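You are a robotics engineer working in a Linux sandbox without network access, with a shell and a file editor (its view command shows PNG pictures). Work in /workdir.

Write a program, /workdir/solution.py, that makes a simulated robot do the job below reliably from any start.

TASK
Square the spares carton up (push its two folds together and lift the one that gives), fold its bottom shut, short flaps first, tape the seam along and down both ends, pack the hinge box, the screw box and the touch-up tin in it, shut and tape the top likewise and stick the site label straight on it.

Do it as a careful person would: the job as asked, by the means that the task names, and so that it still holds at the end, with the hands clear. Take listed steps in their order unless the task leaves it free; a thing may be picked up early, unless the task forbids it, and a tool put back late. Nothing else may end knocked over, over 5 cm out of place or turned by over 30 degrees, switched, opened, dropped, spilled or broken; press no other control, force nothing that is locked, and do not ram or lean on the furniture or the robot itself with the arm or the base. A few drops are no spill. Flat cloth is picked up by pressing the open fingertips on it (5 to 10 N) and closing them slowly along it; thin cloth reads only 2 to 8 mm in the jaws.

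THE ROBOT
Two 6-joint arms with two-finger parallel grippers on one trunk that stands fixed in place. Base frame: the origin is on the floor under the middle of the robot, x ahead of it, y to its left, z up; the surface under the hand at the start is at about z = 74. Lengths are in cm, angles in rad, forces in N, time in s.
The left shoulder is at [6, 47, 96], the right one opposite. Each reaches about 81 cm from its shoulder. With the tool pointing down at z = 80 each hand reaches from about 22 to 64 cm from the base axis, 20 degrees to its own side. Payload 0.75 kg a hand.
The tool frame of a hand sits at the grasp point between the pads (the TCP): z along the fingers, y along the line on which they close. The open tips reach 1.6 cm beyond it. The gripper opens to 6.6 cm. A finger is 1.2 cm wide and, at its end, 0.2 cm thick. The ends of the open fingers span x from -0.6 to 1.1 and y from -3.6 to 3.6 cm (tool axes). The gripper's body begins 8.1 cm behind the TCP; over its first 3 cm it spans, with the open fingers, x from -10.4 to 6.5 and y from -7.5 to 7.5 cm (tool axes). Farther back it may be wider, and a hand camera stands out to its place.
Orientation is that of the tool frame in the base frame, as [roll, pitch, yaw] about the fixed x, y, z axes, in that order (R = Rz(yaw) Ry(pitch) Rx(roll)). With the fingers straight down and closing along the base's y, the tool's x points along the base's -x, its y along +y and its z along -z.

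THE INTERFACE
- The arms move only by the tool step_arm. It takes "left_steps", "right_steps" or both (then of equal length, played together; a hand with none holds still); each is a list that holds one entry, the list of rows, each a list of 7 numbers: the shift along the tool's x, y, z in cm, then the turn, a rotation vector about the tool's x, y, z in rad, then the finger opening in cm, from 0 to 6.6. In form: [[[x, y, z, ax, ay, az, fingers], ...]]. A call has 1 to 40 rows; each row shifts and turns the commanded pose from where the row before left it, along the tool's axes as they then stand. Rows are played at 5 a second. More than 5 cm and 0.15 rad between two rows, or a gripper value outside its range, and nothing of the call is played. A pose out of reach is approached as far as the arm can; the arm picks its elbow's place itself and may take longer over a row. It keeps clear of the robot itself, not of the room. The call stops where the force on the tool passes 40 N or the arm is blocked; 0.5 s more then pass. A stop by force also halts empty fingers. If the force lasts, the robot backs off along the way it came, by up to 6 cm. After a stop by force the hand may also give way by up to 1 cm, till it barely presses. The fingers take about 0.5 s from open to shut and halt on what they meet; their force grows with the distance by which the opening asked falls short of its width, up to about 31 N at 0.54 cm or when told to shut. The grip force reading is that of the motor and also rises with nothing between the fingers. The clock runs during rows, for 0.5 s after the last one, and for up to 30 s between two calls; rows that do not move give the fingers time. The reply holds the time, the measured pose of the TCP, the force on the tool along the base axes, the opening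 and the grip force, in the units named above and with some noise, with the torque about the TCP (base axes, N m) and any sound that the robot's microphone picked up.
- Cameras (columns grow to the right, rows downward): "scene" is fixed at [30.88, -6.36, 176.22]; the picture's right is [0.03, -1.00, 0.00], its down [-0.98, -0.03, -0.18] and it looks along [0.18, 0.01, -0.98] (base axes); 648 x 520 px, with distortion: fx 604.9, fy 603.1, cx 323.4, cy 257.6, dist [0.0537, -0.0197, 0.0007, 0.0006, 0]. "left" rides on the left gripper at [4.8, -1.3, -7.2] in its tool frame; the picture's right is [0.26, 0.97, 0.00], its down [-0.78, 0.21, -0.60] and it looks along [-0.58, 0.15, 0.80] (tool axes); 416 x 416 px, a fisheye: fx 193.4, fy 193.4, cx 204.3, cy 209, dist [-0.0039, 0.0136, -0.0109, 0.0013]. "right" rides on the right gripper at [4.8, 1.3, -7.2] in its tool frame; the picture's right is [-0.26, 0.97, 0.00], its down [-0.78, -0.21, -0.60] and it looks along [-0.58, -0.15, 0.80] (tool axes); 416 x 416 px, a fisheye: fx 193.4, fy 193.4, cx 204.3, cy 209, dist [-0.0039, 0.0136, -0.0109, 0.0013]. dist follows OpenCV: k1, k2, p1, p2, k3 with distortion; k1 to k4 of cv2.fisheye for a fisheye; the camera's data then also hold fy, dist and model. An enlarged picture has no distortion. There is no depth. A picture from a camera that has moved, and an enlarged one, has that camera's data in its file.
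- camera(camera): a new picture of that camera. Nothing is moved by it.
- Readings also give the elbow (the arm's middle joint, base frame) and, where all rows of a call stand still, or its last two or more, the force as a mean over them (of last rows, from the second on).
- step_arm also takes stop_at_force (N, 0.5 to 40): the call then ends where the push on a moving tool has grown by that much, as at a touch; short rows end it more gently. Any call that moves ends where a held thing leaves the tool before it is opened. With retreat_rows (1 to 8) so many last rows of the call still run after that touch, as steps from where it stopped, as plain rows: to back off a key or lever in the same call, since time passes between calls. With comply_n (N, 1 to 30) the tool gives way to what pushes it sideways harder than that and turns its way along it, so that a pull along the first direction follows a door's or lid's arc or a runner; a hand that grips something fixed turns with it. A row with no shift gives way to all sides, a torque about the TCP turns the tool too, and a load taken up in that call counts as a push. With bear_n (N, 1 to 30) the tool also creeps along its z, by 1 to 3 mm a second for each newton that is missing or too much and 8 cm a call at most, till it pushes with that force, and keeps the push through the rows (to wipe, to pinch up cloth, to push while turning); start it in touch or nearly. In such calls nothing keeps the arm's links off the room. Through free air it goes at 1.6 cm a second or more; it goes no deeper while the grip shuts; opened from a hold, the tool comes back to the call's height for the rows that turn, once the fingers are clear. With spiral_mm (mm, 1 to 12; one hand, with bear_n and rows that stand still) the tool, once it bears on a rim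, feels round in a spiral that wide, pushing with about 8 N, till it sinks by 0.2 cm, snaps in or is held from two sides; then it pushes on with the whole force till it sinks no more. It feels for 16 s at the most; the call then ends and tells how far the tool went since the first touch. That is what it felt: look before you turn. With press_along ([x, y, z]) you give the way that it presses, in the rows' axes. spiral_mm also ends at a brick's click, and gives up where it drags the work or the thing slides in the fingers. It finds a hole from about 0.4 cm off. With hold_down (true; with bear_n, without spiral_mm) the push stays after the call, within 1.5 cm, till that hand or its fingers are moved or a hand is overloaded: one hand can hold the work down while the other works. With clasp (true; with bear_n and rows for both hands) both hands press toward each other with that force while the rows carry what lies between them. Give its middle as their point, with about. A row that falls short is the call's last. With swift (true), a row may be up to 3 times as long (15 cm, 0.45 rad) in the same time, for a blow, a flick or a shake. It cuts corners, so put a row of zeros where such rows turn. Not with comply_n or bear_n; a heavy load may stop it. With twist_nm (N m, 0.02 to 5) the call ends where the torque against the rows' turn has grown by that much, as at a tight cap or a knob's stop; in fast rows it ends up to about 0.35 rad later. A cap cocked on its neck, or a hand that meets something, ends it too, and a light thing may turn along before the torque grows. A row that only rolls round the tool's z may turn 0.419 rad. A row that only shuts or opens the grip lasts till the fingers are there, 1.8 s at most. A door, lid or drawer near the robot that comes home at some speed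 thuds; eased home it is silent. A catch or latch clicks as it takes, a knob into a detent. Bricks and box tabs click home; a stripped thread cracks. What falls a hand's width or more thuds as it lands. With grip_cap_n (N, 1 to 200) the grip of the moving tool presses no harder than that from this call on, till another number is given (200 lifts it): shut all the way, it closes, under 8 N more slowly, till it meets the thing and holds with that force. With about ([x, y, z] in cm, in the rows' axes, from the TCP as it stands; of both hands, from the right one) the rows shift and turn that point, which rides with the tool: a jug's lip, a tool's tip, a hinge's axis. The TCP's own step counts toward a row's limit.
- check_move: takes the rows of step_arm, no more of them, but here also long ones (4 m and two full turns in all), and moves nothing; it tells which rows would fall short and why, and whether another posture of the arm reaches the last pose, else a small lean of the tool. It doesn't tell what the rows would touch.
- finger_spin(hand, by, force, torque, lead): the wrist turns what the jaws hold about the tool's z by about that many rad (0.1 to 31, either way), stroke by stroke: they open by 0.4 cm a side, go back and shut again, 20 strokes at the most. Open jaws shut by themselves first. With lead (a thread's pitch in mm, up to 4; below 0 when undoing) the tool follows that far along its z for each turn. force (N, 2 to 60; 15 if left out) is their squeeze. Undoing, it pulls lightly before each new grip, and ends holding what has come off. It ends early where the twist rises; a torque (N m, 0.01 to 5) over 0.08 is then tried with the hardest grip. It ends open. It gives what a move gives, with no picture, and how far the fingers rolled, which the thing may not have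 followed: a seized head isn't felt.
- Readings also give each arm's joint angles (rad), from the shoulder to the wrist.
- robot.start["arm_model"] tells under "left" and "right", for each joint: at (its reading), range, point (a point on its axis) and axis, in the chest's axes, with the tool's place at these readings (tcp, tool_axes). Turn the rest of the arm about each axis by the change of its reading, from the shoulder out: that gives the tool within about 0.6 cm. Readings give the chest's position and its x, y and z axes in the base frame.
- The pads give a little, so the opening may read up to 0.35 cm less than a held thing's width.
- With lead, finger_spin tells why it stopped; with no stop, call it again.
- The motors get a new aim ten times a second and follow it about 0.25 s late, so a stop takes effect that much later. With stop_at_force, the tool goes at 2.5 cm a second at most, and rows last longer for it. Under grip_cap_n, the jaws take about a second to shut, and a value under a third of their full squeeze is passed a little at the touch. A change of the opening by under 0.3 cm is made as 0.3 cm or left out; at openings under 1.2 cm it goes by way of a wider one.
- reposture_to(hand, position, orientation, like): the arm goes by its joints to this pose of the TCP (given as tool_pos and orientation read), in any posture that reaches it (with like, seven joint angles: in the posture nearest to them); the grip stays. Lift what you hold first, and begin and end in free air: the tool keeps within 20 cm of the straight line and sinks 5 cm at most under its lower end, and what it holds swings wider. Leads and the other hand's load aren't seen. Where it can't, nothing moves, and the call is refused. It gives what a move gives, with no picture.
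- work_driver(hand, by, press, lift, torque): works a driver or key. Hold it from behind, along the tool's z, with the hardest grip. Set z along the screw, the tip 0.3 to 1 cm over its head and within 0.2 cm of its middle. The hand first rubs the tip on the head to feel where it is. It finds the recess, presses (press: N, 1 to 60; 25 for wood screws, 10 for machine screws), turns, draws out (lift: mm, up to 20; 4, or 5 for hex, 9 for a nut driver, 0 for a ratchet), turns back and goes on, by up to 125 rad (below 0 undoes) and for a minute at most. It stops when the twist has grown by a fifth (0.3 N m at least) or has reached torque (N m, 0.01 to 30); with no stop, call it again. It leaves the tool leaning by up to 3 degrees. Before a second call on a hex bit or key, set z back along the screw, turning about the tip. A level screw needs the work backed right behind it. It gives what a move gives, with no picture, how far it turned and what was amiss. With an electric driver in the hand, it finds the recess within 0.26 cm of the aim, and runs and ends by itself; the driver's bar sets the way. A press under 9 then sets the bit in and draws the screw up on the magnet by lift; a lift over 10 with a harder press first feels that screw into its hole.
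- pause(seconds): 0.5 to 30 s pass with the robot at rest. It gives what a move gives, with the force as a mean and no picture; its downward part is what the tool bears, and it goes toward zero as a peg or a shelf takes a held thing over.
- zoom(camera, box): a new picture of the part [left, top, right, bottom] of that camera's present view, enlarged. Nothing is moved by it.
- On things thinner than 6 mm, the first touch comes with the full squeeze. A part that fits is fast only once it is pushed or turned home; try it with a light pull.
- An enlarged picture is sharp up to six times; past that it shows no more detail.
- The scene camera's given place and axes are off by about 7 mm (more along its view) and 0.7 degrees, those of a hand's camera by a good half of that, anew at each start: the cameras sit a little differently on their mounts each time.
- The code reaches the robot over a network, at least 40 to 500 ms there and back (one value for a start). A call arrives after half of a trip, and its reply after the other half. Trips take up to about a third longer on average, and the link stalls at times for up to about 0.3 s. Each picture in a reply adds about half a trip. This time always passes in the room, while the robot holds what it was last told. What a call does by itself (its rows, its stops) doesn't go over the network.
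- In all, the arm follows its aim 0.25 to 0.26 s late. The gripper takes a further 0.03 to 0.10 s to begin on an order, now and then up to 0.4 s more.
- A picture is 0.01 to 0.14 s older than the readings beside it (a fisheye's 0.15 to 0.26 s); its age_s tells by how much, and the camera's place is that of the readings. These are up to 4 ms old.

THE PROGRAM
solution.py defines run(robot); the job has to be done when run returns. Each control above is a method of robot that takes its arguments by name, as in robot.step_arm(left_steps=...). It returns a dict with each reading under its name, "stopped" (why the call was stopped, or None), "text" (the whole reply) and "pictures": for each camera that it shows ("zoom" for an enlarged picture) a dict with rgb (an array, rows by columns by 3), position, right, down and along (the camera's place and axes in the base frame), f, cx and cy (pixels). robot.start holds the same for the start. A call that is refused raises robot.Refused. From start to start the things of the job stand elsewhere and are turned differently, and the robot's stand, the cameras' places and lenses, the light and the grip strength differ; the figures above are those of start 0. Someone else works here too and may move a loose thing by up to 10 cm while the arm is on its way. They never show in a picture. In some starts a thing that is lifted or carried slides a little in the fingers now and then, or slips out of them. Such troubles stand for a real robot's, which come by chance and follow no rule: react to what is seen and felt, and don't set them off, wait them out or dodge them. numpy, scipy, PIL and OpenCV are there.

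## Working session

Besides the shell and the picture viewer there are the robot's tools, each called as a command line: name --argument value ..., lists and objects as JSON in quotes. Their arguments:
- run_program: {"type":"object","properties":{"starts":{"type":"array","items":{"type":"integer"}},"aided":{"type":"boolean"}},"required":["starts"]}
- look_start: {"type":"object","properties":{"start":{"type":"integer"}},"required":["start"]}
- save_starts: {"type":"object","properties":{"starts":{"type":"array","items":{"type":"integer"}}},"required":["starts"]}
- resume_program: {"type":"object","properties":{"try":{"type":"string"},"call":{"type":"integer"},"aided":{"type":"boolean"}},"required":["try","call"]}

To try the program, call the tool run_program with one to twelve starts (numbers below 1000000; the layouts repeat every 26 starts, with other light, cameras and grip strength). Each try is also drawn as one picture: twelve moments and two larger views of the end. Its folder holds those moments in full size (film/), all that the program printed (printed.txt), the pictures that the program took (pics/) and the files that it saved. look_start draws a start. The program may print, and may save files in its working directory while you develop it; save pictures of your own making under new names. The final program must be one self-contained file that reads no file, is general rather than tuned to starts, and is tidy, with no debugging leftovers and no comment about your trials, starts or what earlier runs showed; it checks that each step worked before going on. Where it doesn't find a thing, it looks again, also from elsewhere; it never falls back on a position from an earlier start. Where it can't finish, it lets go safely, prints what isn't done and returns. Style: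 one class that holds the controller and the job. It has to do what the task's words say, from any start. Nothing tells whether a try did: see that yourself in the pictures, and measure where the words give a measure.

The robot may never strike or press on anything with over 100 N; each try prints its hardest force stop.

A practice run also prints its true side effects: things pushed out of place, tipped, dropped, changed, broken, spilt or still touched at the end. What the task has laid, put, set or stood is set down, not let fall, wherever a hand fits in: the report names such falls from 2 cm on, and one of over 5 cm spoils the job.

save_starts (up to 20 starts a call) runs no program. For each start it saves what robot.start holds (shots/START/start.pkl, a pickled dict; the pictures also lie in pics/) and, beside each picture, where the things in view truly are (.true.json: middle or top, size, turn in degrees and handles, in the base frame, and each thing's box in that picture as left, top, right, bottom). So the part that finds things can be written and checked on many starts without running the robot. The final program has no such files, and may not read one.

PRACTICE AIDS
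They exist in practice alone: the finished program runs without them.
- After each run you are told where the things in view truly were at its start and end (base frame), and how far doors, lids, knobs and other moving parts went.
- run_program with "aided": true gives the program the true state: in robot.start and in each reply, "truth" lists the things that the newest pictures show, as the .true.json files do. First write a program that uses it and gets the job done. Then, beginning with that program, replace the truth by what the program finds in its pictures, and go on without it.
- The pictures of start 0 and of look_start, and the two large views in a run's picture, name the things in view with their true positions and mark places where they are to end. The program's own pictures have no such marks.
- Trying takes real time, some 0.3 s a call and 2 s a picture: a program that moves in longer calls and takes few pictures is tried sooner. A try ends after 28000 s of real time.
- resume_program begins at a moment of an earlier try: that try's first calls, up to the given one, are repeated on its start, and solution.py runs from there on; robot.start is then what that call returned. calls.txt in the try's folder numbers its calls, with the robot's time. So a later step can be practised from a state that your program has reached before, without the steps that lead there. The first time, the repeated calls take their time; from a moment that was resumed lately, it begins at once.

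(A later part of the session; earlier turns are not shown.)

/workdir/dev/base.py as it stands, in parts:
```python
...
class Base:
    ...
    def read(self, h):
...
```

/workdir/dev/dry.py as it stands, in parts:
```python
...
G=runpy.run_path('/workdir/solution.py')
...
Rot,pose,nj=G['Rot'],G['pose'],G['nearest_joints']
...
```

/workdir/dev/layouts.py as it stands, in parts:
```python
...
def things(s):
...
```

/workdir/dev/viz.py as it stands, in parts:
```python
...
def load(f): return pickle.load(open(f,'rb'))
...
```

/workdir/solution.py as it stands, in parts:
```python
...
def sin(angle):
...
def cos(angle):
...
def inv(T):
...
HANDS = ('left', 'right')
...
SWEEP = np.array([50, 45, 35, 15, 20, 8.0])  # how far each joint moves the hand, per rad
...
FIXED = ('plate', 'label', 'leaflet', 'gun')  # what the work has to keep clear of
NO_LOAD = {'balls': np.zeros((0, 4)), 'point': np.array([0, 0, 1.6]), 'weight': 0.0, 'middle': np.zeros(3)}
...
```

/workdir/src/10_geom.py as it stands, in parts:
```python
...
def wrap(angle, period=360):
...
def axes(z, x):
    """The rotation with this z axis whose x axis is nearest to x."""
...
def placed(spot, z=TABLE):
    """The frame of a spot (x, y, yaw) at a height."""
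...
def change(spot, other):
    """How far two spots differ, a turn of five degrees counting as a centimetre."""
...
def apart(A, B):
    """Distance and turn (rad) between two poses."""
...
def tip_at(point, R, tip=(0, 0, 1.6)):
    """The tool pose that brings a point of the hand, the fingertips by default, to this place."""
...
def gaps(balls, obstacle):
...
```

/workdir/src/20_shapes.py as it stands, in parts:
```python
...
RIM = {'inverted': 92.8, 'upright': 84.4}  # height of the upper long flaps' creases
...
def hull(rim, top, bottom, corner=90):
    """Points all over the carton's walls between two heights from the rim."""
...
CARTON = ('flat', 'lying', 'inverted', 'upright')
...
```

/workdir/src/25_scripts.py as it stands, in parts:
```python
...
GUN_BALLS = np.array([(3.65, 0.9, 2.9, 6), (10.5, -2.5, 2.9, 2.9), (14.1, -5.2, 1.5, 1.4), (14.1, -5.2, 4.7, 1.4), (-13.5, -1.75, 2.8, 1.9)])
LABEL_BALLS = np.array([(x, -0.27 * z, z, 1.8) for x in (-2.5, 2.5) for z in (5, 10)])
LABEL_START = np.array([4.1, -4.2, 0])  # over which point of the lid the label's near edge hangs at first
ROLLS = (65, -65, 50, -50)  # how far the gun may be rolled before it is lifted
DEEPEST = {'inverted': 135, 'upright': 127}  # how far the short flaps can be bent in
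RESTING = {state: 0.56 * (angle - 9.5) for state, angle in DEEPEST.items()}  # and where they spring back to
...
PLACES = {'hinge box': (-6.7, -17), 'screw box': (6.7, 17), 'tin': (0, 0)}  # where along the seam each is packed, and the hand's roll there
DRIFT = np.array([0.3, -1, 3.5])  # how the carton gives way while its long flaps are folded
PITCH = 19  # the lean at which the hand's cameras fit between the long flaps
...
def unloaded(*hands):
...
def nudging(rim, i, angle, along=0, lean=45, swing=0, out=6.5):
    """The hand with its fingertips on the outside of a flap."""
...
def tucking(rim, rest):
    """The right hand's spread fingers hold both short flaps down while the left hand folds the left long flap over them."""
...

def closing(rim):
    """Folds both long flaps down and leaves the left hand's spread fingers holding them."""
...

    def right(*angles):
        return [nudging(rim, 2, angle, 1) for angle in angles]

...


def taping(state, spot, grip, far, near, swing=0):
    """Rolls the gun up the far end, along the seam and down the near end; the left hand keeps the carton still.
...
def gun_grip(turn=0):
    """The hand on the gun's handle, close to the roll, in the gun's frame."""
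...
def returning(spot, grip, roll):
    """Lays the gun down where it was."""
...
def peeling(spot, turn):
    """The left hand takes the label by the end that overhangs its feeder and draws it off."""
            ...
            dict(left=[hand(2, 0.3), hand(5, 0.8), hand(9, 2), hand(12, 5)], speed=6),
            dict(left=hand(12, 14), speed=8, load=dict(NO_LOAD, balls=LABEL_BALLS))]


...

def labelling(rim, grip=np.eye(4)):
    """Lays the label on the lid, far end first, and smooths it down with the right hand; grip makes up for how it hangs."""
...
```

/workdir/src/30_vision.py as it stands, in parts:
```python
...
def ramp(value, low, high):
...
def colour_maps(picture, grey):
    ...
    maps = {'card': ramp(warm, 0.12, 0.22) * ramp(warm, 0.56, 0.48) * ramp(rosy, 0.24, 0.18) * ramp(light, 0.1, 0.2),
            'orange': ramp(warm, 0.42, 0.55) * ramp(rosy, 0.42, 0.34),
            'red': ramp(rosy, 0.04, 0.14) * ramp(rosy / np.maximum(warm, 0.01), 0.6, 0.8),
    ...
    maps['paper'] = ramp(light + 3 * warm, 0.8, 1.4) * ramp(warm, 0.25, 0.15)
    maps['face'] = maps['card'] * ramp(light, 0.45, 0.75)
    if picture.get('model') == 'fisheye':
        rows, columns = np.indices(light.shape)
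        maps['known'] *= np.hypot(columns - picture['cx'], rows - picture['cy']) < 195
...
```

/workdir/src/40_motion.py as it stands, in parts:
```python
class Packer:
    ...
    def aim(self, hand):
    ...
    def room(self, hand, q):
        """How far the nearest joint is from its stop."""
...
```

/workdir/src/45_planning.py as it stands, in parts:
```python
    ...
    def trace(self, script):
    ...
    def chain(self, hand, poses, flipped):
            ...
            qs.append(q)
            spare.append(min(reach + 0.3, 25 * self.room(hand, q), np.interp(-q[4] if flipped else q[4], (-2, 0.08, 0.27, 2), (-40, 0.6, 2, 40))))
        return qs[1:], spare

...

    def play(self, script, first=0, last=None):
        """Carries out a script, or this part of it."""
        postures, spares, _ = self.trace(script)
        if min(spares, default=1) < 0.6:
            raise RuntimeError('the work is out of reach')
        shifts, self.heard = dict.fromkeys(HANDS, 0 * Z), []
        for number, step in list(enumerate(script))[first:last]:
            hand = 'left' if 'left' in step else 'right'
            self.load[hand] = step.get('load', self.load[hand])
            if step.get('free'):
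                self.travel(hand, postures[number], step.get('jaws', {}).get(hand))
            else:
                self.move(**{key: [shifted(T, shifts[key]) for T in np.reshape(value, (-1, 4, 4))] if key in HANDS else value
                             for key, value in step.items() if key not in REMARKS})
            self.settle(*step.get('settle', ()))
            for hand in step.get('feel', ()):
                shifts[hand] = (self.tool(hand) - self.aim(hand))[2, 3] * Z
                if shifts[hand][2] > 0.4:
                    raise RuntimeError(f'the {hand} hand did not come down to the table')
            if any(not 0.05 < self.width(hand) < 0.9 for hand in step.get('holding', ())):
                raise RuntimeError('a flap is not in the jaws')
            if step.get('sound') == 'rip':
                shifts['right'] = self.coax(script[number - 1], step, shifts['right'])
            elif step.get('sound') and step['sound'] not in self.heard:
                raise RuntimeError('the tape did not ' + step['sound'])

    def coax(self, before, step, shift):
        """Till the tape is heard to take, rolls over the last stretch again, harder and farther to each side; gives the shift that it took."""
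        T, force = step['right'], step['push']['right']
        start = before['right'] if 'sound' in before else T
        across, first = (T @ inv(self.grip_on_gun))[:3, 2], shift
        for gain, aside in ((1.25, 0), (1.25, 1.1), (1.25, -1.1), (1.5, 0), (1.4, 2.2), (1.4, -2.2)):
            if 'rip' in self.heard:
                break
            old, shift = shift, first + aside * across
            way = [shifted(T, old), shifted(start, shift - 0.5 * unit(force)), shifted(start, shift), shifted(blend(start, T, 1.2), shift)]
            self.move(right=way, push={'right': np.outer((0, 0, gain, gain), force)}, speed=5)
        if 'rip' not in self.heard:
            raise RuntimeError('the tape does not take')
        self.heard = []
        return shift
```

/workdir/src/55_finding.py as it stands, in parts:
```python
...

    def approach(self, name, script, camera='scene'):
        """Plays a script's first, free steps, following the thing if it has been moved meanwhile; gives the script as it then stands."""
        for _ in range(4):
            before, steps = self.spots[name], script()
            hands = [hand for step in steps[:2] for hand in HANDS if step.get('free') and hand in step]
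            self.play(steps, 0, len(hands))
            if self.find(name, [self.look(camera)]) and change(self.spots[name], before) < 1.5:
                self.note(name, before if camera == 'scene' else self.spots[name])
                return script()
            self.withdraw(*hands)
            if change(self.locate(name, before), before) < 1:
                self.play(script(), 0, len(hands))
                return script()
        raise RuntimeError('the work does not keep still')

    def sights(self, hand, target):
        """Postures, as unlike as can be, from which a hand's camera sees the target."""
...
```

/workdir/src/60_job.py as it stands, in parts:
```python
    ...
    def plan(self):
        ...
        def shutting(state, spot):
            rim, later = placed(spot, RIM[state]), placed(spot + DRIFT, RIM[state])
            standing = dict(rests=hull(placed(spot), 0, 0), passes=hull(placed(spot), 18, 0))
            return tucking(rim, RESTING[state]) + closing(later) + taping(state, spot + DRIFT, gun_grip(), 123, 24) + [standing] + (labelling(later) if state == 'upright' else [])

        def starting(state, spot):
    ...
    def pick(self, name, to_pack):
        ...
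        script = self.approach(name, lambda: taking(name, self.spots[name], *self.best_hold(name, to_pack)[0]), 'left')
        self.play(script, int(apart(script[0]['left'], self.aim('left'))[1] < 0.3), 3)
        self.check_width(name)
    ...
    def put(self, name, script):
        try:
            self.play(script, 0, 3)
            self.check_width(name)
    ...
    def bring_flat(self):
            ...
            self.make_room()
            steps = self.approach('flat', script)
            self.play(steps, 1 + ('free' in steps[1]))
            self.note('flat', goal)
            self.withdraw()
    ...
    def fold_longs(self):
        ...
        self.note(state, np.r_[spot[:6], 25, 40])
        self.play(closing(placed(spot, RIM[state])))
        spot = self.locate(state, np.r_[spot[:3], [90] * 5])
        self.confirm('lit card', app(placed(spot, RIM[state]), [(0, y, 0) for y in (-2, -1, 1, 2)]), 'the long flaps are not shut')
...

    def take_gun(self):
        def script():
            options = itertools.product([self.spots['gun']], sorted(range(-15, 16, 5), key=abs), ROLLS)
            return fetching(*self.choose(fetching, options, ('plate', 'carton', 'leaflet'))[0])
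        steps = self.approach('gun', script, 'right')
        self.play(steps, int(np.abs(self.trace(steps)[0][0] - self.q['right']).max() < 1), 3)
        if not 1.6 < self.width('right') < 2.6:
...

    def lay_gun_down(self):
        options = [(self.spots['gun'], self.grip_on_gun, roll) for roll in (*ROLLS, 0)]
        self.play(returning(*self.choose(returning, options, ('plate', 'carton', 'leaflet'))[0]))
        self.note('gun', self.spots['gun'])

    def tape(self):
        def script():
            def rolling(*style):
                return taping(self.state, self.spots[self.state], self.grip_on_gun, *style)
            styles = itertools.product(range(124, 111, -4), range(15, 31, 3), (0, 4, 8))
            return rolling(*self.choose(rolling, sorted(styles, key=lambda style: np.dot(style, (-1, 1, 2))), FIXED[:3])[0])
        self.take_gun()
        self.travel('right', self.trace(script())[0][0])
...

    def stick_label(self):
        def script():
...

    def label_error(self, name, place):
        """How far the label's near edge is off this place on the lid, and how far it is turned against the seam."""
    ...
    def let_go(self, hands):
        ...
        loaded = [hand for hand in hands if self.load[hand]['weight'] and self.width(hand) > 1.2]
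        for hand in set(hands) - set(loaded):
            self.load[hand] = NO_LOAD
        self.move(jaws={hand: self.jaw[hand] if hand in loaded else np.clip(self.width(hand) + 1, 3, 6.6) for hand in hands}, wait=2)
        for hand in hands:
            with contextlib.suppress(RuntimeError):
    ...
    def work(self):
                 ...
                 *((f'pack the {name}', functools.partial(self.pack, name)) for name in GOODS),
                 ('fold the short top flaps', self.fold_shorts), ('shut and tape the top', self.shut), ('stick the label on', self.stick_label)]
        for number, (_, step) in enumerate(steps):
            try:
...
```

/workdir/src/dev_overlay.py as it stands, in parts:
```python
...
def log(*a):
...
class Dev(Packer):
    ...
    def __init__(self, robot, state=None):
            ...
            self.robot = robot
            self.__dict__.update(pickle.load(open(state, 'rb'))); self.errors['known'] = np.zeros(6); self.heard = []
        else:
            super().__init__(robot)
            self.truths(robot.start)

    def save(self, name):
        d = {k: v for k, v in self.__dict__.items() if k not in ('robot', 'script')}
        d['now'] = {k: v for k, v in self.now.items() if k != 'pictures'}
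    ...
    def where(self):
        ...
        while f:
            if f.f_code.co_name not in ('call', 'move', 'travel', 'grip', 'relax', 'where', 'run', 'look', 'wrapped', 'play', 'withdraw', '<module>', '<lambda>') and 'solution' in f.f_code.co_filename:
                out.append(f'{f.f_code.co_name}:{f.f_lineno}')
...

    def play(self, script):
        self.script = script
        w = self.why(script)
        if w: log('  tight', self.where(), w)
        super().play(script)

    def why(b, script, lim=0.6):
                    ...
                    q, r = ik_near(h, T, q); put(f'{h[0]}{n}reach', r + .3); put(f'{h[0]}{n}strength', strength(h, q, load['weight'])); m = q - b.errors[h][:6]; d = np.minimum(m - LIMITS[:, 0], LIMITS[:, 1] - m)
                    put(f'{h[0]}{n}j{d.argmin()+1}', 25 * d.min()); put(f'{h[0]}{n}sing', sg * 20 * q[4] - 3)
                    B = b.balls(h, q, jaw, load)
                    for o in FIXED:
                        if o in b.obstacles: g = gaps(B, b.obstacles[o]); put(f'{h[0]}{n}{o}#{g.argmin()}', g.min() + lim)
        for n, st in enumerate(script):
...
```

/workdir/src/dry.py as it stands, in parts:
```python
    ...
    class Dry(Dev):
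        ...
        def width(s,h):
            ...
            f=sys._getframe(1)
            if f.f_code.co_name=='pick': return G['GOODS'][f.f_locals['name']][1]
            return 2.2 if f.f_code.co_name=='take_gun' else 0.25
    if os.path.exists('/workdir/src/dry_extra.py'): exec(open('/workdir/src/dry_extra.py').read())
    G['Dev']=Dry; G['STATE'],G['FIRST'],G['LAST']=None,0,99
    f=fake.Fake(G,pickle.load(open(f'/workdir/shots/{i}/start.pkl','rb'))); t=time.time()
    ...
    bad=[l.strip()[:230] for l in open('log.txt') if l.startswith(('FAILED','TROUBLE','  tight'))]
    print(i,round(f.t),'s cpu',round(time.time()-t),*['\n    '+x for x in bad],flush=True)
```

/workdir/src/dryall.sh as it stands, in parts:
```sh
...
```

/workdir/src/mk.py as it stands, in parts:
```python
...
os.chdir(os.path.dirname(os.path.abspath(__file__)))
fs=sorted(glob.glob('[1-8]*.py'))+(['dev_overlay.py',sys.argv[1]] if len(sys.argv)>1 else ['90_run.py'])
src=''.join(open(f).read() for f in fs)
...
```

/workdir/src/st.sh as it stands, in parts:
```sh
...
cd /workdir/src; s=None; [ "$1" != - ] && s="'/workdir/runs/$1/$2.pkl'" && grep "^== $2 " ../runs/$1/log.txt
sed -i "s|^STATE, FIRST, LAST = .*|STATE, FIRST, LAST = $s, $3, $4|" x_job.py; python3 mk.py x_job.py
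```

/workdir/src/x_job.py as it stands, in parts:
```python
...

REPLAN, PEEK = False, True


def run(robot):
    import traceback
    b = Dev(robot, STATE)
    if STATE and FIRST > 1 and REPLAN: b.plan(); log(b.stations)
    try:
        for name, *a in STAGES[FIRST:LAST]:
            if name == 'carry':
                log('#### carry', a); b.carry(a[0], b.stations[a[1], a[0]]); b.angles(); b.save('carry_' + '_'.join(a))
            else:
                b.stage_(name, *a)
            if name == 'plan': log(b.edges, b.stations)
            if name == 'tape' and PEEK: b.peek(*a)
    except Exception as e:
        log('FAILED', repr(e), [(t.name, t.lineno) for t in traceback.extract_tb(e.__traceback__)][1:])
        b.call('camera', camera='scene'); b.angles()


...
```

```bash
cd /workdir/src; python3 - <<'E'
import re
def sub(f,a,b,n=1):
    s=open(f).read(); assert s.count(a)>=1,(f,a); 
    if n==1: assert s.count(a)==1,(f,a,s.count(a))
    open(f,'w').write(s.replace(a,b))
open('/workdir/src/ed.py','w').write('''def sub(f,a,b,n=1):
    f='/workdir/src/'+f; s=open(f).read(); assert s.count(a)>=1,(f,a)
    if n==1: assert s.count(a)==1,(f,a,s.count(a))
    open(f,'w').write(s.replace(a,b))
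def swap(f,start,end,new):
    """replace from the text start up to (not including) the text end"""
    f='/workdir/src/'+f; s=open(f).read(); i=s.index(start); j=s.index(end,i+1) if end else len(s); open(f,'w').write(s[:i]+new+s[j:])
''')
from ed import *
sub('30_vision.py',"""    maps['face'] = maps['card'] * ramp(light, 0.45, 0.75)
""","""    maps['face'] = maps['card'] * ramp(light, 0.45, 0.75)
    maps['lit card'] = maps['card'] * ramp(light, 0.33, 0.55)
""")
sub('30_vision.py',"""            'orange': ramp(warm""","""            'tape': ramp(warm, 0.38, 0.5),
            'orange': ramp(warm""")
sub('45_planning.py',"""            if step.get('free'):
                self.travel(hand, postures[number], step.get('jaws', {}).get(hand))
""","""            if step.get('free'):
                jaw = step.get('jaws', self.jaw)[hand]
                if jaw != self.jaw[hand] or np.abs(postures[number] - self.q[hand]) @ SWEEP > 5:
                    self.travel(hand, postures[number], jaw)
""")
swap('55_finding.py','    def approach(','    def sights(','''    def approach(self, name, script, camera='scene'):
        """Plays a script's first, free steps, following the thing if it has been moved meanwhile; gives the script as it then stands."""
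        for _ in range(4):
            before, steps = self.spots[name], script()
            hands = [hand for step in steps[:2] for hand in HANDS if step.get('free') and hand in step]
            self.play(steps, 0, len(hands))
            if self.find(name, [self.look(camera)]) and change(self.spots[name], before) < 1.5:
                self.note(name, before if camera == 'scene' else self.spots[name])
                return script()
            self.withdraw(*hands)
            if change(self.locate(name, before), before) < 1:
                return script()
        raise RuntimeError('the work does not keep still')

''')
s=open('60_job.py').read()
s=re.sub(r"(self\.play\(self\.approach\(.*\)), 2\)",r"\1)",s)
open('60_job.py','w').write(s)
sub('60_job.py',"self.play(script, int(apart(script[0]['left'], self.aim('left'))[1] < 0.3), 3)","self.play(script, 0, 3)")
sub('60_job.py',"self.play(steps, int(np.abs(self.trace(steps)[0][0] - self.q['right']).max() < 1), 3)","self.play(steps, 0, 3)")
sub('60_job.py',"""            steps = self.approach('flat', script)
            self.play(steps, 1 + ('free' in steps[1]))
""","""            self.play(self.approach('flat', script))
""")
swap('60_job.py','    def stick_label(','    def label_error(','''    def peel_label(self):
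        def script():
            return peeling(*self.choose(peeling, [(self.spots['label'], turn) for turn in (0, -15, 15, -30, 30, -45)], ('plate', 'carton'))[0])
        if self.load['left'] is not LABEL_LOAD:
            steps = self.approach('label', script)
            self.play(steps, 0, 4)
            if self.width('left') > 0.35:
                raise RuntimeError('the jaws have caught the feeder')
            self.play(steps, 4)

    def stick_label(self):
        def script():
            return labelling(placed(self.spots['upright'], RIM['upright']), grip)
        grip = np.eye(4)
        if self.load['left'] is LABEL_LOAD:
            self.play(self.approach('upright', script), 0, 2)
            for _ in range(3):
                error = self.label_error('hanging label', LABEL_START)
                if change(error, (0, 0, 0)) < 0.5:
                    break
                grip = inv(placed(error, 0)) @ grip
                self.play(script(), 1, 2)
            self.play(script(), 2)
        self.play(smoothing(placed(self.spots['upright'], RIM['upright'])))
        self.review('upright', self.spots['upright'])
        if change(self.label_error('stuck label', LABEL_START + 1.6 * X), (0, 0, 0)) > 2:
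            print('The label is on the carton, but not straight.')

''')
sub('60_job.py',"""        for hand in set(hands) - set(loaded):
            self.load[hand] = NO_LOAD
        self.move(jaws={hand: self.jaw[hand] if hand in loaded else np.clip(self.width(hand) + 1, 3, 6.6) for hand in hands}, wait=2)
""","""        empty = [hand for hand in hands if hand not in loaded and self.load[hand] is not LABEL_LOAD]
        self.load.update(dict.fromkeys(empty, NO_LOAD))
        self.move(jaws={hand: np.clip(self.width(hand) + 1, 3, 6.6) if hand in empty else self.jaw[hand] for hand in hands}, wait=2)
""")
sub('60_job.py',"""('shut and tape the top', self.shut), ('stick the label on', self.stick_label)]""","""('shut and tape the top', self.shut),
                 ('peel the label off', self.peel_label), ('stick it on', self.stick_label)]""")
sub('25_scripts.py',"LABEL_BALLS = np.array([(x, -0.27 * z, z, 1.8) for x in (-2.5, 2.5) for z in (5, 10)])","LABEL_LOAD = dict(NO_LOAD, balls=np.array([(x, -0.27 * z, z, 1.8) for x in (-2.5, 2.5) for z in (5, 10)]))")
sub('25_scripts.py',"load=dict(NO_LOAD, balls=LABEL_BALLS)","load=LABEL_LOAD")
swap('25_scripts.py','def labelling(',None,'''def on_label(rim, along, across, up=0.0):
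    """The right hand with its fingertips on the label."""
    return rim @ tip_at([along, LABEL_START[1] + across, up], axes(-Z * cos(33) - Y * sin(33), Y), (0.6, 0, 1.6))


def stroking(rim, across, between=()):
    """Rubs along the label from its far end; the steps between are done halfway."""
    return [dict(right=[on_label(rim, -5, across, up) for up in (1.5, 0)], speed=7), dict(push={'right': -8 * Z}),
            dict(right=on_label(rim, 1, across), speed=3), *between, dict(right=on_label(rim, 5.2, across), speed=3),
            dict(right=[on_label(rim, 5.2, across, up) for up in (0, 2)], push=unloaded('right'), speed=7)]


def labelling(rim, grip=np.eye(4)):
    """Lays the label on the lid, far end first, and lets go while the right hand holds it down; grip makes up for how it hangs."""
    def lay(along, up):
        return rim @ pose(LABEL_START + [along, 0, up]) @ grip @ pose(R=axes(-X * cos(20) - Z * sin(20), -Y))
    return [dict(left=lay(0, 11), free=True), dict(left=lay(0, 7.8), speed=6),
            dict(left=[lay(0, 5.5), lay(1, 3.5), lay(1.6, 1.2)], speed=4),
            dict(right=on_label(rim, -5, 0, 5), jaws={'right': 0}, free=True),
            *stroking(rim, 0, [dict(left=lay(1.6, 1.8), jaws={'left': 1.4}, wait=2, load=NO_LOAD),
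                               dict(left=lay(5, 1.8), speed=2), dict(left=[lay(7, 3), lay(7, 8)], speed=6)])]


def smoothing(rim):
    return [dict(right=on_label(rim, -5, 0, 5), jaws={'right': 0}, free=True), *stroking(rim, 2.6), *stroking(rim, -2.6),
            dict(right=on_label(rim, 5.2, -2.6, 8))]

''')
# dev
sub('dev_overlay.py',"""    def play(self, script):
        self.script = script
        w = self.why(script)
        if w: log('  tight', self.where(), w)
        super().play(script)
""","""    def play(self, script, first=0, last=None):
        w = self.why(script)
        if w and w != self.__dict__.get('script'): log('  tight', self.where(), w)
        self.script = w
        super().play(script, first, last)

    def report(self, e):
        import traceback
        log('TROUBLE', e, [(t.name, t.lineno) for t in traceback.extract_tb(e.__traceback__) if t.name not in ('attempt', 'move', 'play')])
        self.call('camera', camera='scene'); self.angles()

    def confirm(self, colour, points, complaint):
        maps, weights = self.overhead([self.latest], np.array([points]), [colour])
        log('  confirm', colour, np.where(weights[0] > 0, maps[colour], np.nan)[0].round(1))
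        super().confirm(colour, points, complaint)

    def label_error(self, name, place):
        self.share = []
        try: e = super().label_error(name, place)
        finally: log('  label shares', np.round([s[name] for s in self.share], 2))
        t, c = self.things.get('site label'), self.things.get('inside')
        log('  label', name, e.round(1), 'true yaw', t and c and round(wrap(t['yaw'] + 90 - c['yaw'], 180), 1))
        return e

    def attempt(self, step, hands=HANDS, tries=4):
        name = '_'.join([step.func.__name__, step.args[0].split()[0]]) if hasattr(step, 'func') else step.__name__
        if hands != HANDS:
            self.save(f'{self.number}t')
            return super().attempt(step, hands, tries)
        self.number += 1
        if self.number < FIRST: return
        if self.number >= LAST: raise KeyboardInterrupt
        log(f'#### {self.number} {name} t={self.now["time"]:.0f} cpu={time.process_time():.0f}')
        try: super().attempt(step, hands, tries)
        except RuntimeError as e:
            self.report(e); log('FAILED', name); raise
        self.angles(); self.save(str(self.number + 1))
        if name == 'plan': log(self.edges, self.stations)
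        if name == 'shut' and PEEK: self.peek(self.state)
""")
sub('dev_overlay.py',"""self.errors['known'] = np.zeros(6); self.heard = []
        else:
            super().__init__(robot)
            self.truths(robot.start)
""","""self.errors['known'] = np.zeros(6); self.heard = []
            self.latest = None; self.__dict__.setdefault('in_hand', None); self.__dict__.setdefault('state', [n for n in CARTON if n in self.spots][-1])
        else:
            super().__init__(robot)
            self.truths(robot.start)
        self.number = -1
""")
sub('dev_overlay.py',"('robot', 'script')","('robot', 'script', 'latest')")
open('x_job.py','w').write('''
REPLAN, PEEK = False, True


def run(robot):
    import traceback
    b = Dev(robot, STATE)
    if STATE and FIRST > 1 and REPLAN: b.plan(); log(b.stations)
    if STATE and STATE.endswith('t.pkl') and STATE[-6].isdigit(): b.fold_longs = lambda: b.__dict__.pop('fold_longs')
    try:
        b.work()
    except KeyboardInterrupt:
        pass
    except Exception as e:
        log('FAILED', repr(e), [(t.name, t.lineno) for t in traceback.extract_tb(e.__traceback__)][1:])


STATE, FIRST, LAST = None, 0, 99
''')
sub('dry.py',"""            if f.f_code.co_name=='pick': return G['GOODS'][f.f_locals['name']][1]
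            return 2.2 if f.f_code.co_name=='take_gun' else 0.25
""","""            if f.f_code.co_name=='check_width': return G['GOODS'][f.f_locals['name']][1]
            return 2.2 if f.f_code.co_name=='take_gun' or s.load[h]['weight'] else 0.25
        def confirm(s,*a): pass
        def label_error(s,*a): return np.zeros(3)
""")
sub('dry.py',"G['STATE'],G['FIRST'],G['LAST']=None,0,99","G['STATE'],G['FIRST'],G['LAST'],G['PEEK']=None,0,99,False; G['print']=lambda *a: None")
E
./st.sh - - 0 99; nproc; time ./dryall.sh 0 1
```

```text
2
Traceback (most recent call last):
  File "solution.py", line 2098, in run
    b.work()
    ~~~~~~^^
  File "solution.py", line 1878, in work
    self.attempt(step)
    ~~~~~~~~~~~~^^^^^^
  File "solution.py", line 1976, in attempt
    log(f'#### {self.number} {name} t={self.now["time"]:.0f} cpu={time.process_time():.0f}')
    ~~~^^^^^^^^^^^^^^^^^^^^^^^^^^^^^^^^^^^^^^^^^^^^^^^^^^^^^^^^^^^^^^^^^^^^^^^^^^^^^^^^^^^^^
  File "solution.py", line 1893, in log
    print(*a, file=f)
    ~~~~~^^^^^^^^^^^^
TypeError: <lambda>() got an unexpected keyword argument 'file'

During handling of the above exception, another exception occurred:

Traceback (most recent call last):
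  File "/workdir/src/dry.py", line 33, in <module>
    G['run'](f)
    ~~~~~~~~^^^
  File "solution.py", line 2102, in run
    log('FAILED', repr(e), [(t.name, t.lineno) for t in traceback.extract_tb(e.__traceback__)][1:])
    ~~~^^^^^^^^^^^^^^^^^^^^^^^^^^^^^^^^^^^^^^^^^^^^^^^^^^^^^^^^^^^^^^^^^^^^^^^^^^^^^^^^^^^^^^^^^^^^
  File "solution.py", line 1893, in log
    print(*a, file=f)
    ~~~~~^^^^^^^^^^^^
TypeError: <lambda>() got an unexpected keyword argument 'file'
Traceback (most recent call last):
  File "solution.py", line 2098, in run
    b.work()
    ~~~~~~^^
  File "solution.py", line 1878, in work
    self.attempt(step)
    ~~~~~~~~~~~~^^^^^^
  File "solution.py", line 1976, in attempt
    log(f'#### {self.number} {name} t={self.now["time"]:.0f} cpu={time.process_time():.0f}')
    ~~~^^^^^^^^^^^^^^^^^^^^^^^^^^^^^^^^^^^^^^^^^^^^^^^^^^^^^^^^^^^^^^^^^^^^^^^^^^^^^^^^^^^^^
  File "solution.py", line 1893, in log
    print(*a, file=f)
    ~~~~~^^^^^^^^^^^^
TypeError: <lambda>() got an unexpected keyword argument 'file'

During handling of the above exception, another exception occurred:

Traceback (most recent call last):
  File "/workdir/src/dry.py", line 33, in <module>
    G['run'](f)
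    ~~~~~~~~^^^
  File "solution.py", line 2102, in run
    log('FAILED', repr(e), [(t.name, t.lineno) for t in traceback.extract_tb(e.__traceback__)][1:])
    ~~~^^^^^^^^^^^^^^^^^^^^^^^^^^^^^^^^^^^^^^^^^^^^^^^^^^^^^^^^^^^^^^^^^^^^^^^^^^^^^^^^^^^^^^^^^^^^
  File "solution.py", line 1893, in log
    print(*a, file=f)
    ~~~~~^^^^^^^^^^^^
TypeError: <lambda>() got an unexpected keyword argument 'file'
real	0m0.970s
user	0m1.312s
sys	0m0.171s
```

```bash
cd /workdir/src; python3 - <<'E'
from ed import *
sub('dry.py',"G['print']=lambda *a: None","G['print']=lambda *a,**k: print(*a,**k) if k else None")
E
time ./dryall.sh 0 1 2 3 4 5 6 7
```

```text
0 797 s cpu 16 
    tight approach:1472 r3gun#21=-6.6 
    tight approach:1472 l1sing=0.0 l3sing=0.3 
    tight pick:1608 l0sing=0.3 
    tight approach:1472 r3gun#21=-6.6 
    tight approach:1472 l2label#5=-0.9
2 768 s cpu 22 
    tight approach:1472 r2plate#18=-0.2 
    tight approach:1472 r3gun#21=-6.6 
    tight fold_longs:1722 r2sing=0.3 r4sing=-0.4 r8sing=0.2 
    tight approach:1472 r3gun#21=-6.6 
    tight approach:1472 l2label#5=-0.9
4 779 s cpu 13 
    tight approach:1472 r2gun#8=-0.9 r3gun#8=-0.9 r4gun#8=-0.9 r5gun#8=-0.7 
    tight approach:1472 r3gun#21=-6.6 
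    tight approach:1472 l1sing=0.1 l3sing=0.5 
    tight pick:1608 l0sing=0.5 
    tight fold_longs:1722 r4sing=0.6 
    tight approach:1472 r3gun#21=-6.6 
    tight approach:1472 l2label#5=-0.9
6 783 s cpu 13 
    tight approach:1472 r3gun#21=-6.6 
    tight approach:1472 r3gun#21=-6.6 
    tight approach:1472 l2label#5=-0.9
1 775 s cpu 18 
    tight square_up:1675 c4label=0.0 
    tight approach:1472 r3gun#21=-6.6 
    tight approach:1472 l1sing=0.5 
    tight fold_longs:1722 r4sing=0.5 
    tight approach:1472 r3gun#21=-6.6 
    tight approach:1472 l2label#5=-0.9
3 328 s cpu 10 
    tight approach:1472 r3gun#21=-7.2 
    tight lay_gun_down:1772 r1j6=0.1 r2j6=0.1 r4j6=0.1 
    TROUBLE the work is out of reach [('tape', 1786), ('lay_gun_down', 1772)] 
    TROUBLE the work is out of reach [('let_go', 1849), ('lay_gun_down', 1772)] 
    TROUBLE the work is out of reach [('let_go', 1849), ('lay_gun_down', 1772)] 
    TROUBLE the work is out of reach [('shut', 1790), ('let_go', 1849), ('lay_gun_down', 1772)] 
    TROUBLE the work is out of reach [('let_go', 1849), ('lay_gun_down', 1772)] 
    TROUBLE the work is out of reach [('let_go', 1849), ('lay_gun_down', 1772)] 
    TROUBLE the work is out of reach [('let_go', 1849), ('lay_gun_down', 1772)] 
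    FAILED shut
5 633 s cpu 14 
    tight approach:1472 r3gun#21=-6.6 
    tight approach:1472 r10sing=0.2 
    tight fold_longs:1722 r1sing=-0.9 r2sing=-1.1 r4sing=-1.4 r8sing=-1.1 
    TROUBLE the work is out of reach [('shut', 1789), ('fold_longs', 1722)] 
    TROUBLE the work is out of reach [('shut', 1789), ('fold_longs', 1722)] 
    TROUBLE the work is out of reach [('shut', 1789), ('fold_longs', 1722)] 
    TROUBLE the work is out of reach [('shut', 1789), ('fold_longs', 1722)] 
    FAILED shut
7 799 s cpu 18 
    tight square_up:1675 c4label=0.0 
    tight approach:1472 r3gun#21=-6.6 
    tight fold_longs:1722 r4sing=0.1 
    tight approach:1472 r3gun#21=-6.6 
    tight approach:1472 l2label#5=-1.1
real	1m5.148s
user	2m3.012s
sys	0m0.461s
```

```bash
cd /workdir/src; python3 - <<'E'
from ed import *
sub('45_planning.py',"""            spare.append(min(reach + 0.3, 25 * self.room(hand, q), np.interp(-q[4] if flipped else q[4], (-2, 0.08, 0.27, 2), (-40, 0.6, 2, 40))))
""","""            bend = (q[4] - np.array([0, self.errors[hand][4]])) * (-1 if flipped else 1)
            spare.append(min(reach + 0.3, 25 * self.room(hand, q), np.interp(bend.min(), (-2, 0.07, 0.14, 0.27, 2), (-40, 0.6, 0.8, 2, 40))))
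""")
sub('25_scripts.py',"def closing(rim):","def closing(rim, lean=45, swing=0):")
sub('25_scripts.py',"""leaves the left hand's spread fingers holding them.\"\"\"""","""leaves the left hand's spread fingers holding them; lean and swing are the right hand's.\"\"\"""")
sub('25_scripts.py',"return [nudging(rim, 2, angle, 1) for angle in angles]","return [nudging(rim, 2, angle, 1, lean, swing) for angle in angles]")
sub('25_scripts.py',"DRIFT = np.array([0.3, -1, 3.5])  #","DRIFT = {'inverted': np.array([0.3, -1, 3.5]), 'upright': np.zeros(3)}  #")
sub('60_job.py',"""            rim, later = placed(spot, RIM[state]), placed(spot + DRIFT, RIM[state])
            standing = dict(rests=hull(placed(spot), 0, 0), passes=hull(placed(spot), 18, 0))
            return tucking(rim, RESTING[state]) + closing(later) + taping(state, spot + DRIFT, gun_grip(), 123, 24) + [standing] + (labelling(later) if state == 'upright' else [])
""","""            rim, later = placed(spot, RIM[state]), placed(spot + DRIFT[state], RIM[state])
            return [*tucking(rim, RESTING[state]), *closing(later), *taping(state, spot + DRIFT[state], gun_grip(), 123, 24),
                    dict(rests=hull(placed(spot), 0, 0), passes=hull(placed(spot), 18, 0)), *(labelling(later) if state == 'upright' else ())]
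""")
sub('60_job.py',"""        self.play(closing(placed(spot, RIM[state])))
""","""        self.play(self.best(closing, itertools.product([placed(spot, RIM[state])], (45, 37, 30), (0, 15, -15))))
""")
sub('45_planning.py',"""    def play(self""","""    def best(self, script, options, names=('plate', 'label', 'leaflet')):
        return script(*self.choose(script, options, names)[0])

    def play(self""")
swap('60_job.py',"    def take_gun(","        self.play(steps, 0, 3)\n        if not 1.6","""    def take_gun(self):
        steps = self.approach('gun', lambda: self.best(fetching, itertools.product([self.spots['gun']], TWISTS, ROLLS), NEAR_GUN), 'right')
""")
swap('60_job.py',"    def lay_gun_down(","    def tape(","""    def lay_gun_down(self):
        options = [(self.spots['gun'] + [0, 0, turn], self.grip_on_gun, roll) for turn in TWISTS for roll in (*ROLLS, 0)]
        option = self.choose(returning, options, NEAR_GUN)[0]
        self.play(returning(*option))
        self.note('gun', option[0])

""")
sub('60_job.py',"""            def rolling(*style):
                return taping(self.state, self.spots[self.state], self.grip_on_gun, *style)
            styles = itertools.product(range(124, 111, -4), range(15, 31, 3), (0, 4, 8))
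            return rolling(*self.choose(rolling, sorted(styles, key=lambda style: np.dot(style, (-1, 1, 2))), FIXED[:3])[0])
""","""            return self.best(functools.partial(taping, self.state, self.spots[self.state], self.grip_on_gun), styles)
        styles = sorted(itertools.product(range(124, 111, -4), range(15, 31, 3), (0, 4, 8)), key=lambda style: np.dot(style, (-1, 1, 2)))
""")
sub('60_job.py',"""        def script():
            return peeling(*self.choose(peeling, [(self.spots['label'], turn) for turn in (0, -15, 15, -30, 30, -45)], ('plate', 'carton'))[0])
""","""        def script():
            return self.best(peeling, [(self.spots['label'], turn) for turn in (0, -15, 15, -30, 30, -45)], ('plate', 'carton'))
""")
sub('25_scripts.py',"DEEPEST = {","TWISTS = (0, 5, -5, 10, -10, 15, -15)  # and how far it may be turned on the table\nNEAR_GUN = ('plate', 'carton', 'leaflet')\nDEEPEST = {")
sub('dev_overlay.py',"put(f'{h[0]}{n}sing', sg * 20 * q[4] - 3)","put(f'{h[0]}{n}sing', 4.3 * min(sg * q[4], sg * m[4]))")
sub('dev_overlay.py',"if o in b.obstacles: g = gaps(B, b.obstacles[o]); put(f'{h[0]}{n}{o}#{g.argmin()}', g.min() + lim)",
 "if o in b.obstacles and not (o == 'gun' and any('load' in s and s['load']['weight'] > 3 for s in script)) and not (o == 'label' and any(s.get('load') is LABEL_LOAD for s in script)): g = gaps(B, b.obstacles[o]); put(f'{h[0]}{n}{o}#{g.argmin()}', g.min() + lim)")
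sub('dev_overlay.py',"'play', 'withdraw',","'play', 'approach', 'withdraw',")
E
./st.sh - - 0 99; time ./dryall.sh
```

```text
0 797 s cpu 12
2 768 s cpu 15 
    tight stand_up:1697 r2plate#18=-0.2
4 779 s cpu 12 
    tight bring_flat:1658 r2gun#8=-0.9 r3gun#8=-0.9 r4gun#8=-0.9 r5gun#8=-0.7
6 783 s cpu 12
8 782 s cpu 23 
    tight square_up:1670 r2gun#8=-1.5 r3gun#9=-2.5 r4gun#8=-1.4 r5gun#9=-1.9 r6gun#9=-2.1 c6leaflet=-0.4 
    tight square_up:1673 r0gun#9=-0.6 
    tight square_up:1681 c4label=-2.2
10 786 s cpu 19 
    tight pick:1608 l1label#4=-0.4 
    tight square_up:1681 l0label#10=-0.1 c4label=-0.3 
    tight stand_up:1697 r2plate#18=-0.1
12 200 s cpu 26 
    tight carry:1706 rest5=-1.4 
    tight fold_longs:1723 r9reach=0.3 
    TROUBLE the work is out of reach [('shut', 1791), ('fold_longs', 1723), ('approach', 1478)] 
    TROUBLE the work is out of reach [('shut', 1791), ('fold_longs', 1723), ('approach', 1478)] 
    TROUBLE the work is out of reach [('shut', 1791), ('fold_longs', 1723), ('approach', 1478)] 
    TROUBLE the work is out of reach [('shut', 1791), ('fold_longs', 1723), ('approach', 1478)] 
    FAILED shut
14 778 s cpu 20 
    tight square_up:1681 c4label=0.0
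16 793 s cpu 19 
    tight bring_flat:1658 l0plate#8=-0.7 l2plate#17=-3.0 l3plate#17=-3.5 l4plate#17=-3.0 l5plate#17=-3.4 l7plate#17=-2.8 c7plate=-4.8 
    tight square_up:1670 r3gun#15=0.0 
    tight square_up:1681 c4label=0.0
18 797 s cpu 15
20 1159 s cpu 59 
    tight pick:1608 l1label#4=-0.2 
    tight tape:1786 l12reach=0.5 
    TROUBLE the work is out of reach [('tape', 1786)] 
    tight tape:1786 l12reach=0.5 
    TROUBLE the work is out of reach [('tape', 1786)] 
    tight tape:1786 l12reach=0.5 
    TROUBLE the work is out of reach [('tape', 1786)] 
    tight tape:1786 l12reach=0.5 
    TROUBLE the work is out of reach [('shut', 1792), ('tape', 1786)] 
    tight tape:1786 l12reach=0.5 
    TROUBLE the work is out of reach [('tape', 1786)] 
    tight tape:1786 l12reach=0.5 
    TROUBLE the work is out of reach [('tape', 1786)] 
    tight tape:1786 l12reach=0.5 
    TROUBLE the work is out of reach [('tape', 1786)] 
    tight tape:1786 l12reach=0.5 
    TROUBLE the work is out of reach [('shut', 1792), ('tape', 1786)] 
    tight tape:1786 l12reach=0.5 
    TROUBLE the work is out of reach [('tape', 1786)] 
    tight tape:1786 l12reach=0.5 
    TROUBLE the work is out of reach [('tape', 1786)] 
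    tight tape:1786 l12reach=0.5 
    TROUBLE the work is out of reach [('tape', 1786)] 
    tight tape:1786 l12reach=0.5 
    TROUBLE the work is out of reach [('shut', 1792), ('tape', 1786)] 
    tight tape:1786 l12reach=0.5 
    TROUBLE the work is out of reach [('tape', 1786)] 
    tight tape:1786 l12reach=0.5 
    TROUBLE the work is out of reach [('tape', 1786)] 
    tight tape:1786 l12reach=0.5 
    TROUBLE the work is out of reach [('tape', 1786)] 
    tight tape:1786 l12reach=0.5 
    TROUBLE the work is out of reach [('shut', 1792), ('tape', 1786)] 
    FAILED shut
22 787 s cpu 16 
    tight square_up:1681 c4label=0.0 
    tight stand_up:1697 r2plate#18=-0.1
24 192 s cpu 18 
    tight carry:1706 rest5=-0.7 
    tight fold_longs:1723 r9reach=0.6 
    TROUBLE the work is out of reach [('shut', 1791), ('fold_longs', 1723), ('approach', 1478)] 
    TROUBLE the work is out of reach [('shut', 1791), ('fold_longs', 1723), ('approach', 1478)] 
    TROUBLE the work is out of reach [('shut', 1791), ('fold_longs', 1723), ('approach', 1478)] 
    TROUBLE the work is out of reach [('shut', 1791), ('fold_longs', 1723), ('approach', 1478)] 
    FAILED shut
1 775 s cpu 16 
    tight square_up:1681 c4label=0.0
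3 754 s cpu 12
5 802 s cpu 17
7 798 s cpu 17 
    tight square_up:1681 c4label=0.0
9 785 s cpu 22 
    tight square_up:1681 c4label=-2.5 
    tight stand_up:1697 l2plate#18=-0.7 l4plate#17=-0.2
11 806 s cpu 16
13 193 s cpu 31 
    tight bring_flat:1658 r2gun#8=-0.6 r3gun#9=-1.2 r4gun#8=-0.6 r5gun#9=-1.0 r7gun#9=-0.5 c7gun=-1.2 
    tight carry:1706 rest5=-1.4 
    tight fold_longs:1723 r9reach=0.3 
    TROUBLE the work is out of reach [('shut', 1791), ('fold_longs', 1723), ('approach', 1478)] 
    TROUBLE the work is out of reach [('shut', 1791), ('fold_longs', 1723), ('approach', 1478)] 
    TROUBLE the work is out of reach [('shut', 1791), ('fold_longs', 1723), ('approach', 1478)] 
    TROUBLE the work is out of reach [('shut', 1791), ('fold_longs', 1723), ('approach', 1478)] 
    FAILED shut
15 807 s cpu 17 
    tight bring_flat:1658 r2gun#8=-1.1 r3gun#8=-1.1 r4gun#8=-1.1 r5gun#8=-1.0 r7gun#8=-0.5
17 780 s cpu 15
19 817 s cpu 21 
    tight bring_flat:1658 l9label#9=-0.1 c7plate=-3.4 
    tight square_up:1670 r3gun#4=-0.2 
    tight square_up:1681 l0label#10=-0.4 c4label=-1.5 
    tight stand_up:1697 l2plate#18=-0.3
21 781 s cpu 20 
    tight square_up:1681 c4label=-0.3
23 66 s cpu 11 
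    tight pick:1608 l0reach=-2.0 l0j2=-0.0 l1reach=-1.5 l1j2=-3.6 l3reach=-1.9 l3j2=-3.4 
    TROUBLE the work is out of reach [('make_room', 1579), ('pick', 1608), ('approach', 1478)] 
    TROUBLE the work is out of reach [('make_room', 1579), ('pick', 1608), ('approach', 1478)] 
    TROUBLE the work is out of reach [('make_room', 1579), ('pick', 1608), ('approach', 1478)] 
    TROUBLE the work is out of reach [('make_room', 1579), ('pick', 1608), ('approach', 1478)] 
    FAILED make_room
25 808 s cpu 14
real	4m25.819s
user	8m9.073s
sys	0m0.943s
```

```bash
cd /workdir/src; python3 - <<'E'
from ed import *
sub('dry.py',"    print(i,round(f.t)","    bad=list(dict.fromkeys(bad))\n    print(i,round(f.t)")
E
cat vz.py; python3 - <<'E'
import pickle,numpy as np
np.set_printoptions(precision=0,suppress=True)
L=pickle.load(open('/workdir/layouts.pkl','rb'))
for i in range(26):
    sp,e=L[i]; print(i,np.round(e),' '.join(f'{k[:4]}{np.round(v).astype(int).tolist()}'.replace(' ','') for k,v in sp.items()))
E
```

```text
import sys,glob,pickle,os,time
os.chdir('/workdir/src')
exec(''.join(open(f).read() for f in sorted(glob.glob('[1-8]*.py'))))
np.set_printoptions(precision=2, suppress=True, linewidth=220)
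STARTS=[31,45,47,49,37,38,42,32,35,28,46,41]
def dumps(s,run='059'): return [pickle.load(open(f,'rb')) for f in sorted(glob.glob(f'/workdir/runs/{run}_start{s}/dump/*.pkl'))]
def show(ims,cols,name='/tmp/a.png'):
    H=max(i.shape[0] for i in ims); W=max(i.shape[1] for i in ims)
    ims=[i if i.ndim==3 else np.dstack([i]*3) for i in ims]
    ims=[np.pad(np.clip(i,0,255).astype(np.uint8),((0,H-i.shape[0]+2),(0,W-i.shape[1]+2),(0,0))) for i in ims]
    while len(ims)%cols: ims.append(ims[0]*0)
    cv2.imwrite(name,np.vstack([np.hstack(ims[i:i+cols]) for i in range(0,len(ims),cols)])[...,::-1])
class R0:
    def __init__(s,now): s.start=now
def setup(ds):
    b=Packer(R0(ds[0]['now'])); vs=[]
    for d in ds:
        b.now=d['now']; vs.append(b.view(d['src'],d['pic']))
    return b,vs
def truths(things):
    o={}
    for n,k,dy in (('flat','spares carton',90),('hinge box','hinge box',0),('screw box','screw box',90),('tin','touch-up tin',0),('gun','red tape gun',0),('label','site label',90)):
        if k in things: t=things[k]; o[n]=np.array([*t['centre'][:2],wrap(t['yaw']+dy)],float)
    return o
def draw(b,v,spots,reach=0.4,scale=1,crop=None):
    im=cv2.resize(v['picture']['rgb'],None,fx=scale,fy=scale,interpolation=cv2.INTER_CUBIC); eye=b.eye(v)
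    for n,s in spots.items():
        parts=shape(n,s); i,l,f,nn,c=outline(v,eye,parts,reach)
        if len(i):
            for p,q in zip(project(v['picture'],eye,placed_points(parts,i,l)),f):
                cv2.circle(im,tuple(int(round(a)) for a in (q+.5)*scale-.5),0 if scale<2 else 1,(255,0,255),-1); cv2.circle(im,tuple(int(round(a)) for a in (p+.5)*scale-.5),0 if scale<2 else 1,(0,255,0),-1)
    return im
0 [30. 46.] hing[46,22,-91] scre[46,9,-25] tin[34,9,-113] labe[60,13,0] flat[50,-12,0] gun[51,-52,9] leaf[76,-19,0]
1 [24. 30.] hing[38,16,174] scre[29,33,93] tin[29,24,175] labe[56,23,0] flat[45,-2,0] gun[45,-44,9] leaf[69,-11,0]
2 [25. 48.] flat[36,-10,8] hing[44,36,156] scre[33,20,-4] tin[56,10,86] labe[54,22,-6] gun[45,-49,27] leaf[65,-14,2]
3 [26. 50.] flat[42,-7,-12] hing[42,26,-65] scre[39,42,-99] tin[30,20,22] labe[56,18,-14] gun[47,-48,-9] leaf[69,-17,-10]
4 [24. 49.] flat[44,-11,15] hing[45,18,-83] scre[32,14,44] tin[33,23,87] labe[59,15,-7] gun[56,-47,9] leaf[75,-4,-8]
5 [25. 41.] flat[37,-19,2] hing[44,7,-87] scre[34,4,-42] tin[36,21,161] labe[52,13,3] gun[51,-57,21] leaf[63,-13,-2]
6 [25. 49.] flat[39,-19,27] hing[47,8,71] scre[38,5,-92] tin[33,17,60] gun[42,-60,6] labe[60,10,0] leaf[69,-27,16]
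7 [24. 43.] hing[43,16,116] scre[30,7,59] tin[32,24,-74] labe[56,13,0] flat[48,-14,-9] gun[45,-55,9] leaf[70,-22,0]
8 [24. 50.] flat[45,-9,19] hing[47,30,-106] scre[32,16,-97] tin[30,31,-164] labe[54,15,-1] gun[44,-49,3] leaf[67,-23,-2]
9 [38. 50.] flat[43,-4,-16] hing[37,25,-12] scre[42,34,-179] tin[32,34,-15] labe[50,23,0] gun[41,-44,9] leaf[65,-11,0]
10 [38. 45.] hing[45,9,98] scre[38,25,3] tin[29,16,-62] labe[56,13,0] flat[45,-12,0] gun[44,-53,9] leaf[69,-20,0]
11 [26. 42.] hing[43,10,118] scre[32,5,-122] tin[32,16,82] labe[63,5,35] flat[44,-16,-12] gun[57,-56,-3] leaf[62,-26,-2]
12 [36. 40.] flat[55,-20,-1] hing[45,0,-90] scre[47,12,8] tin[57,18,-37] labe[63,5,-21] gun[62,-60,3] leaf[83,-23,-10]
13 [36. 50.] flat[46,-10,14] hing[56,34,-68] scre[47,15,27] tin[45,31,-94] labe[61,14,6] gun[61,-43,27] leaf[83,-3,-10]
14 [24. 44.] flat[44,-7,-1] hing[44,24,-46] scre[45,12,-2] tin[30,23,79] labe[56,13,0] gun[45,-54,3] leaf[70,-21,0]
15 [38. 44.] hing[44,15,9] scre[47,27,-97] tin[30,13,10] gun[46,-48,31] labe[62,17,-19] flat[47,-8,5] leaf[65,-23,-2]
16 [38. 45.] flat[33,-15,37] hing[42,28,26] scre[29,4,178] tin[33,12,-63] gun[40,-57,16] labe[56,10,32] leaf[71,-12,-4]
17 [38. 45.] flat[44,-12,-4] hing[43,11,74] scre[32,8,33] tin[46,26,-175] labe[60,12,-9] gun[44,-58,9] leaf[76,-10,8]
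18 [25. 48.] flat[41,-12,36] hing[45,17,-96] scre[34,12,-34] tin[33,21,-146] labe[58,20,-5] gun[44,-54,-3] leaf[71,-10,8]
19 [36. 40.] hing[39,15,-115] scre[39,1,11] tin[29,2,103] gun[43,-57,0] labe[52,8,8] flat[37,-19,-16] leaf[68,-34,8]
20 [32. 49.] hing[48,18,-87] scre[34,12,-100] tin[48,30,-25] labe[60,18,0] flat[50,-6,0] gun[53,-48,9] leaf[77,-15,2]
21 [25. 40.] hing[43,3,21] scre[30,0,-29] tin[30,17,47] gun[46,-58,5] labe[56,8,0] flat[45,-16,0] leaf[71,-26,0]
22 [24. 50.] flat[41,-4,4] hing[43,20,78] scre[31,22,-26] tin[36,38,120] labe[54,27,-13] gun[44,-43,3] leaf[75,-2,-2]
23 [27. 29.] hing[43,7,93] scre[36,-8,25] tin[32,5,14] labe[56,1,-5] flat[52,-27,-36] gun[55,-69,9] leaf[76,-26,-4]
24 [34. 48.] flat[46,-7,11] hing[52,27,124] scre[42,13,-77] tin[38,27,-78] labe[65,19,0] gun[56,-48,-3] leaf[78,-10,-10]
25 [30. 41.] hing[47,5,-82] scre[38,17,178] tin[39,9,6] labe[57,16,5] flat[52,-18,6] gun[49,-61,-9] leaf[75,-18,-12]
```

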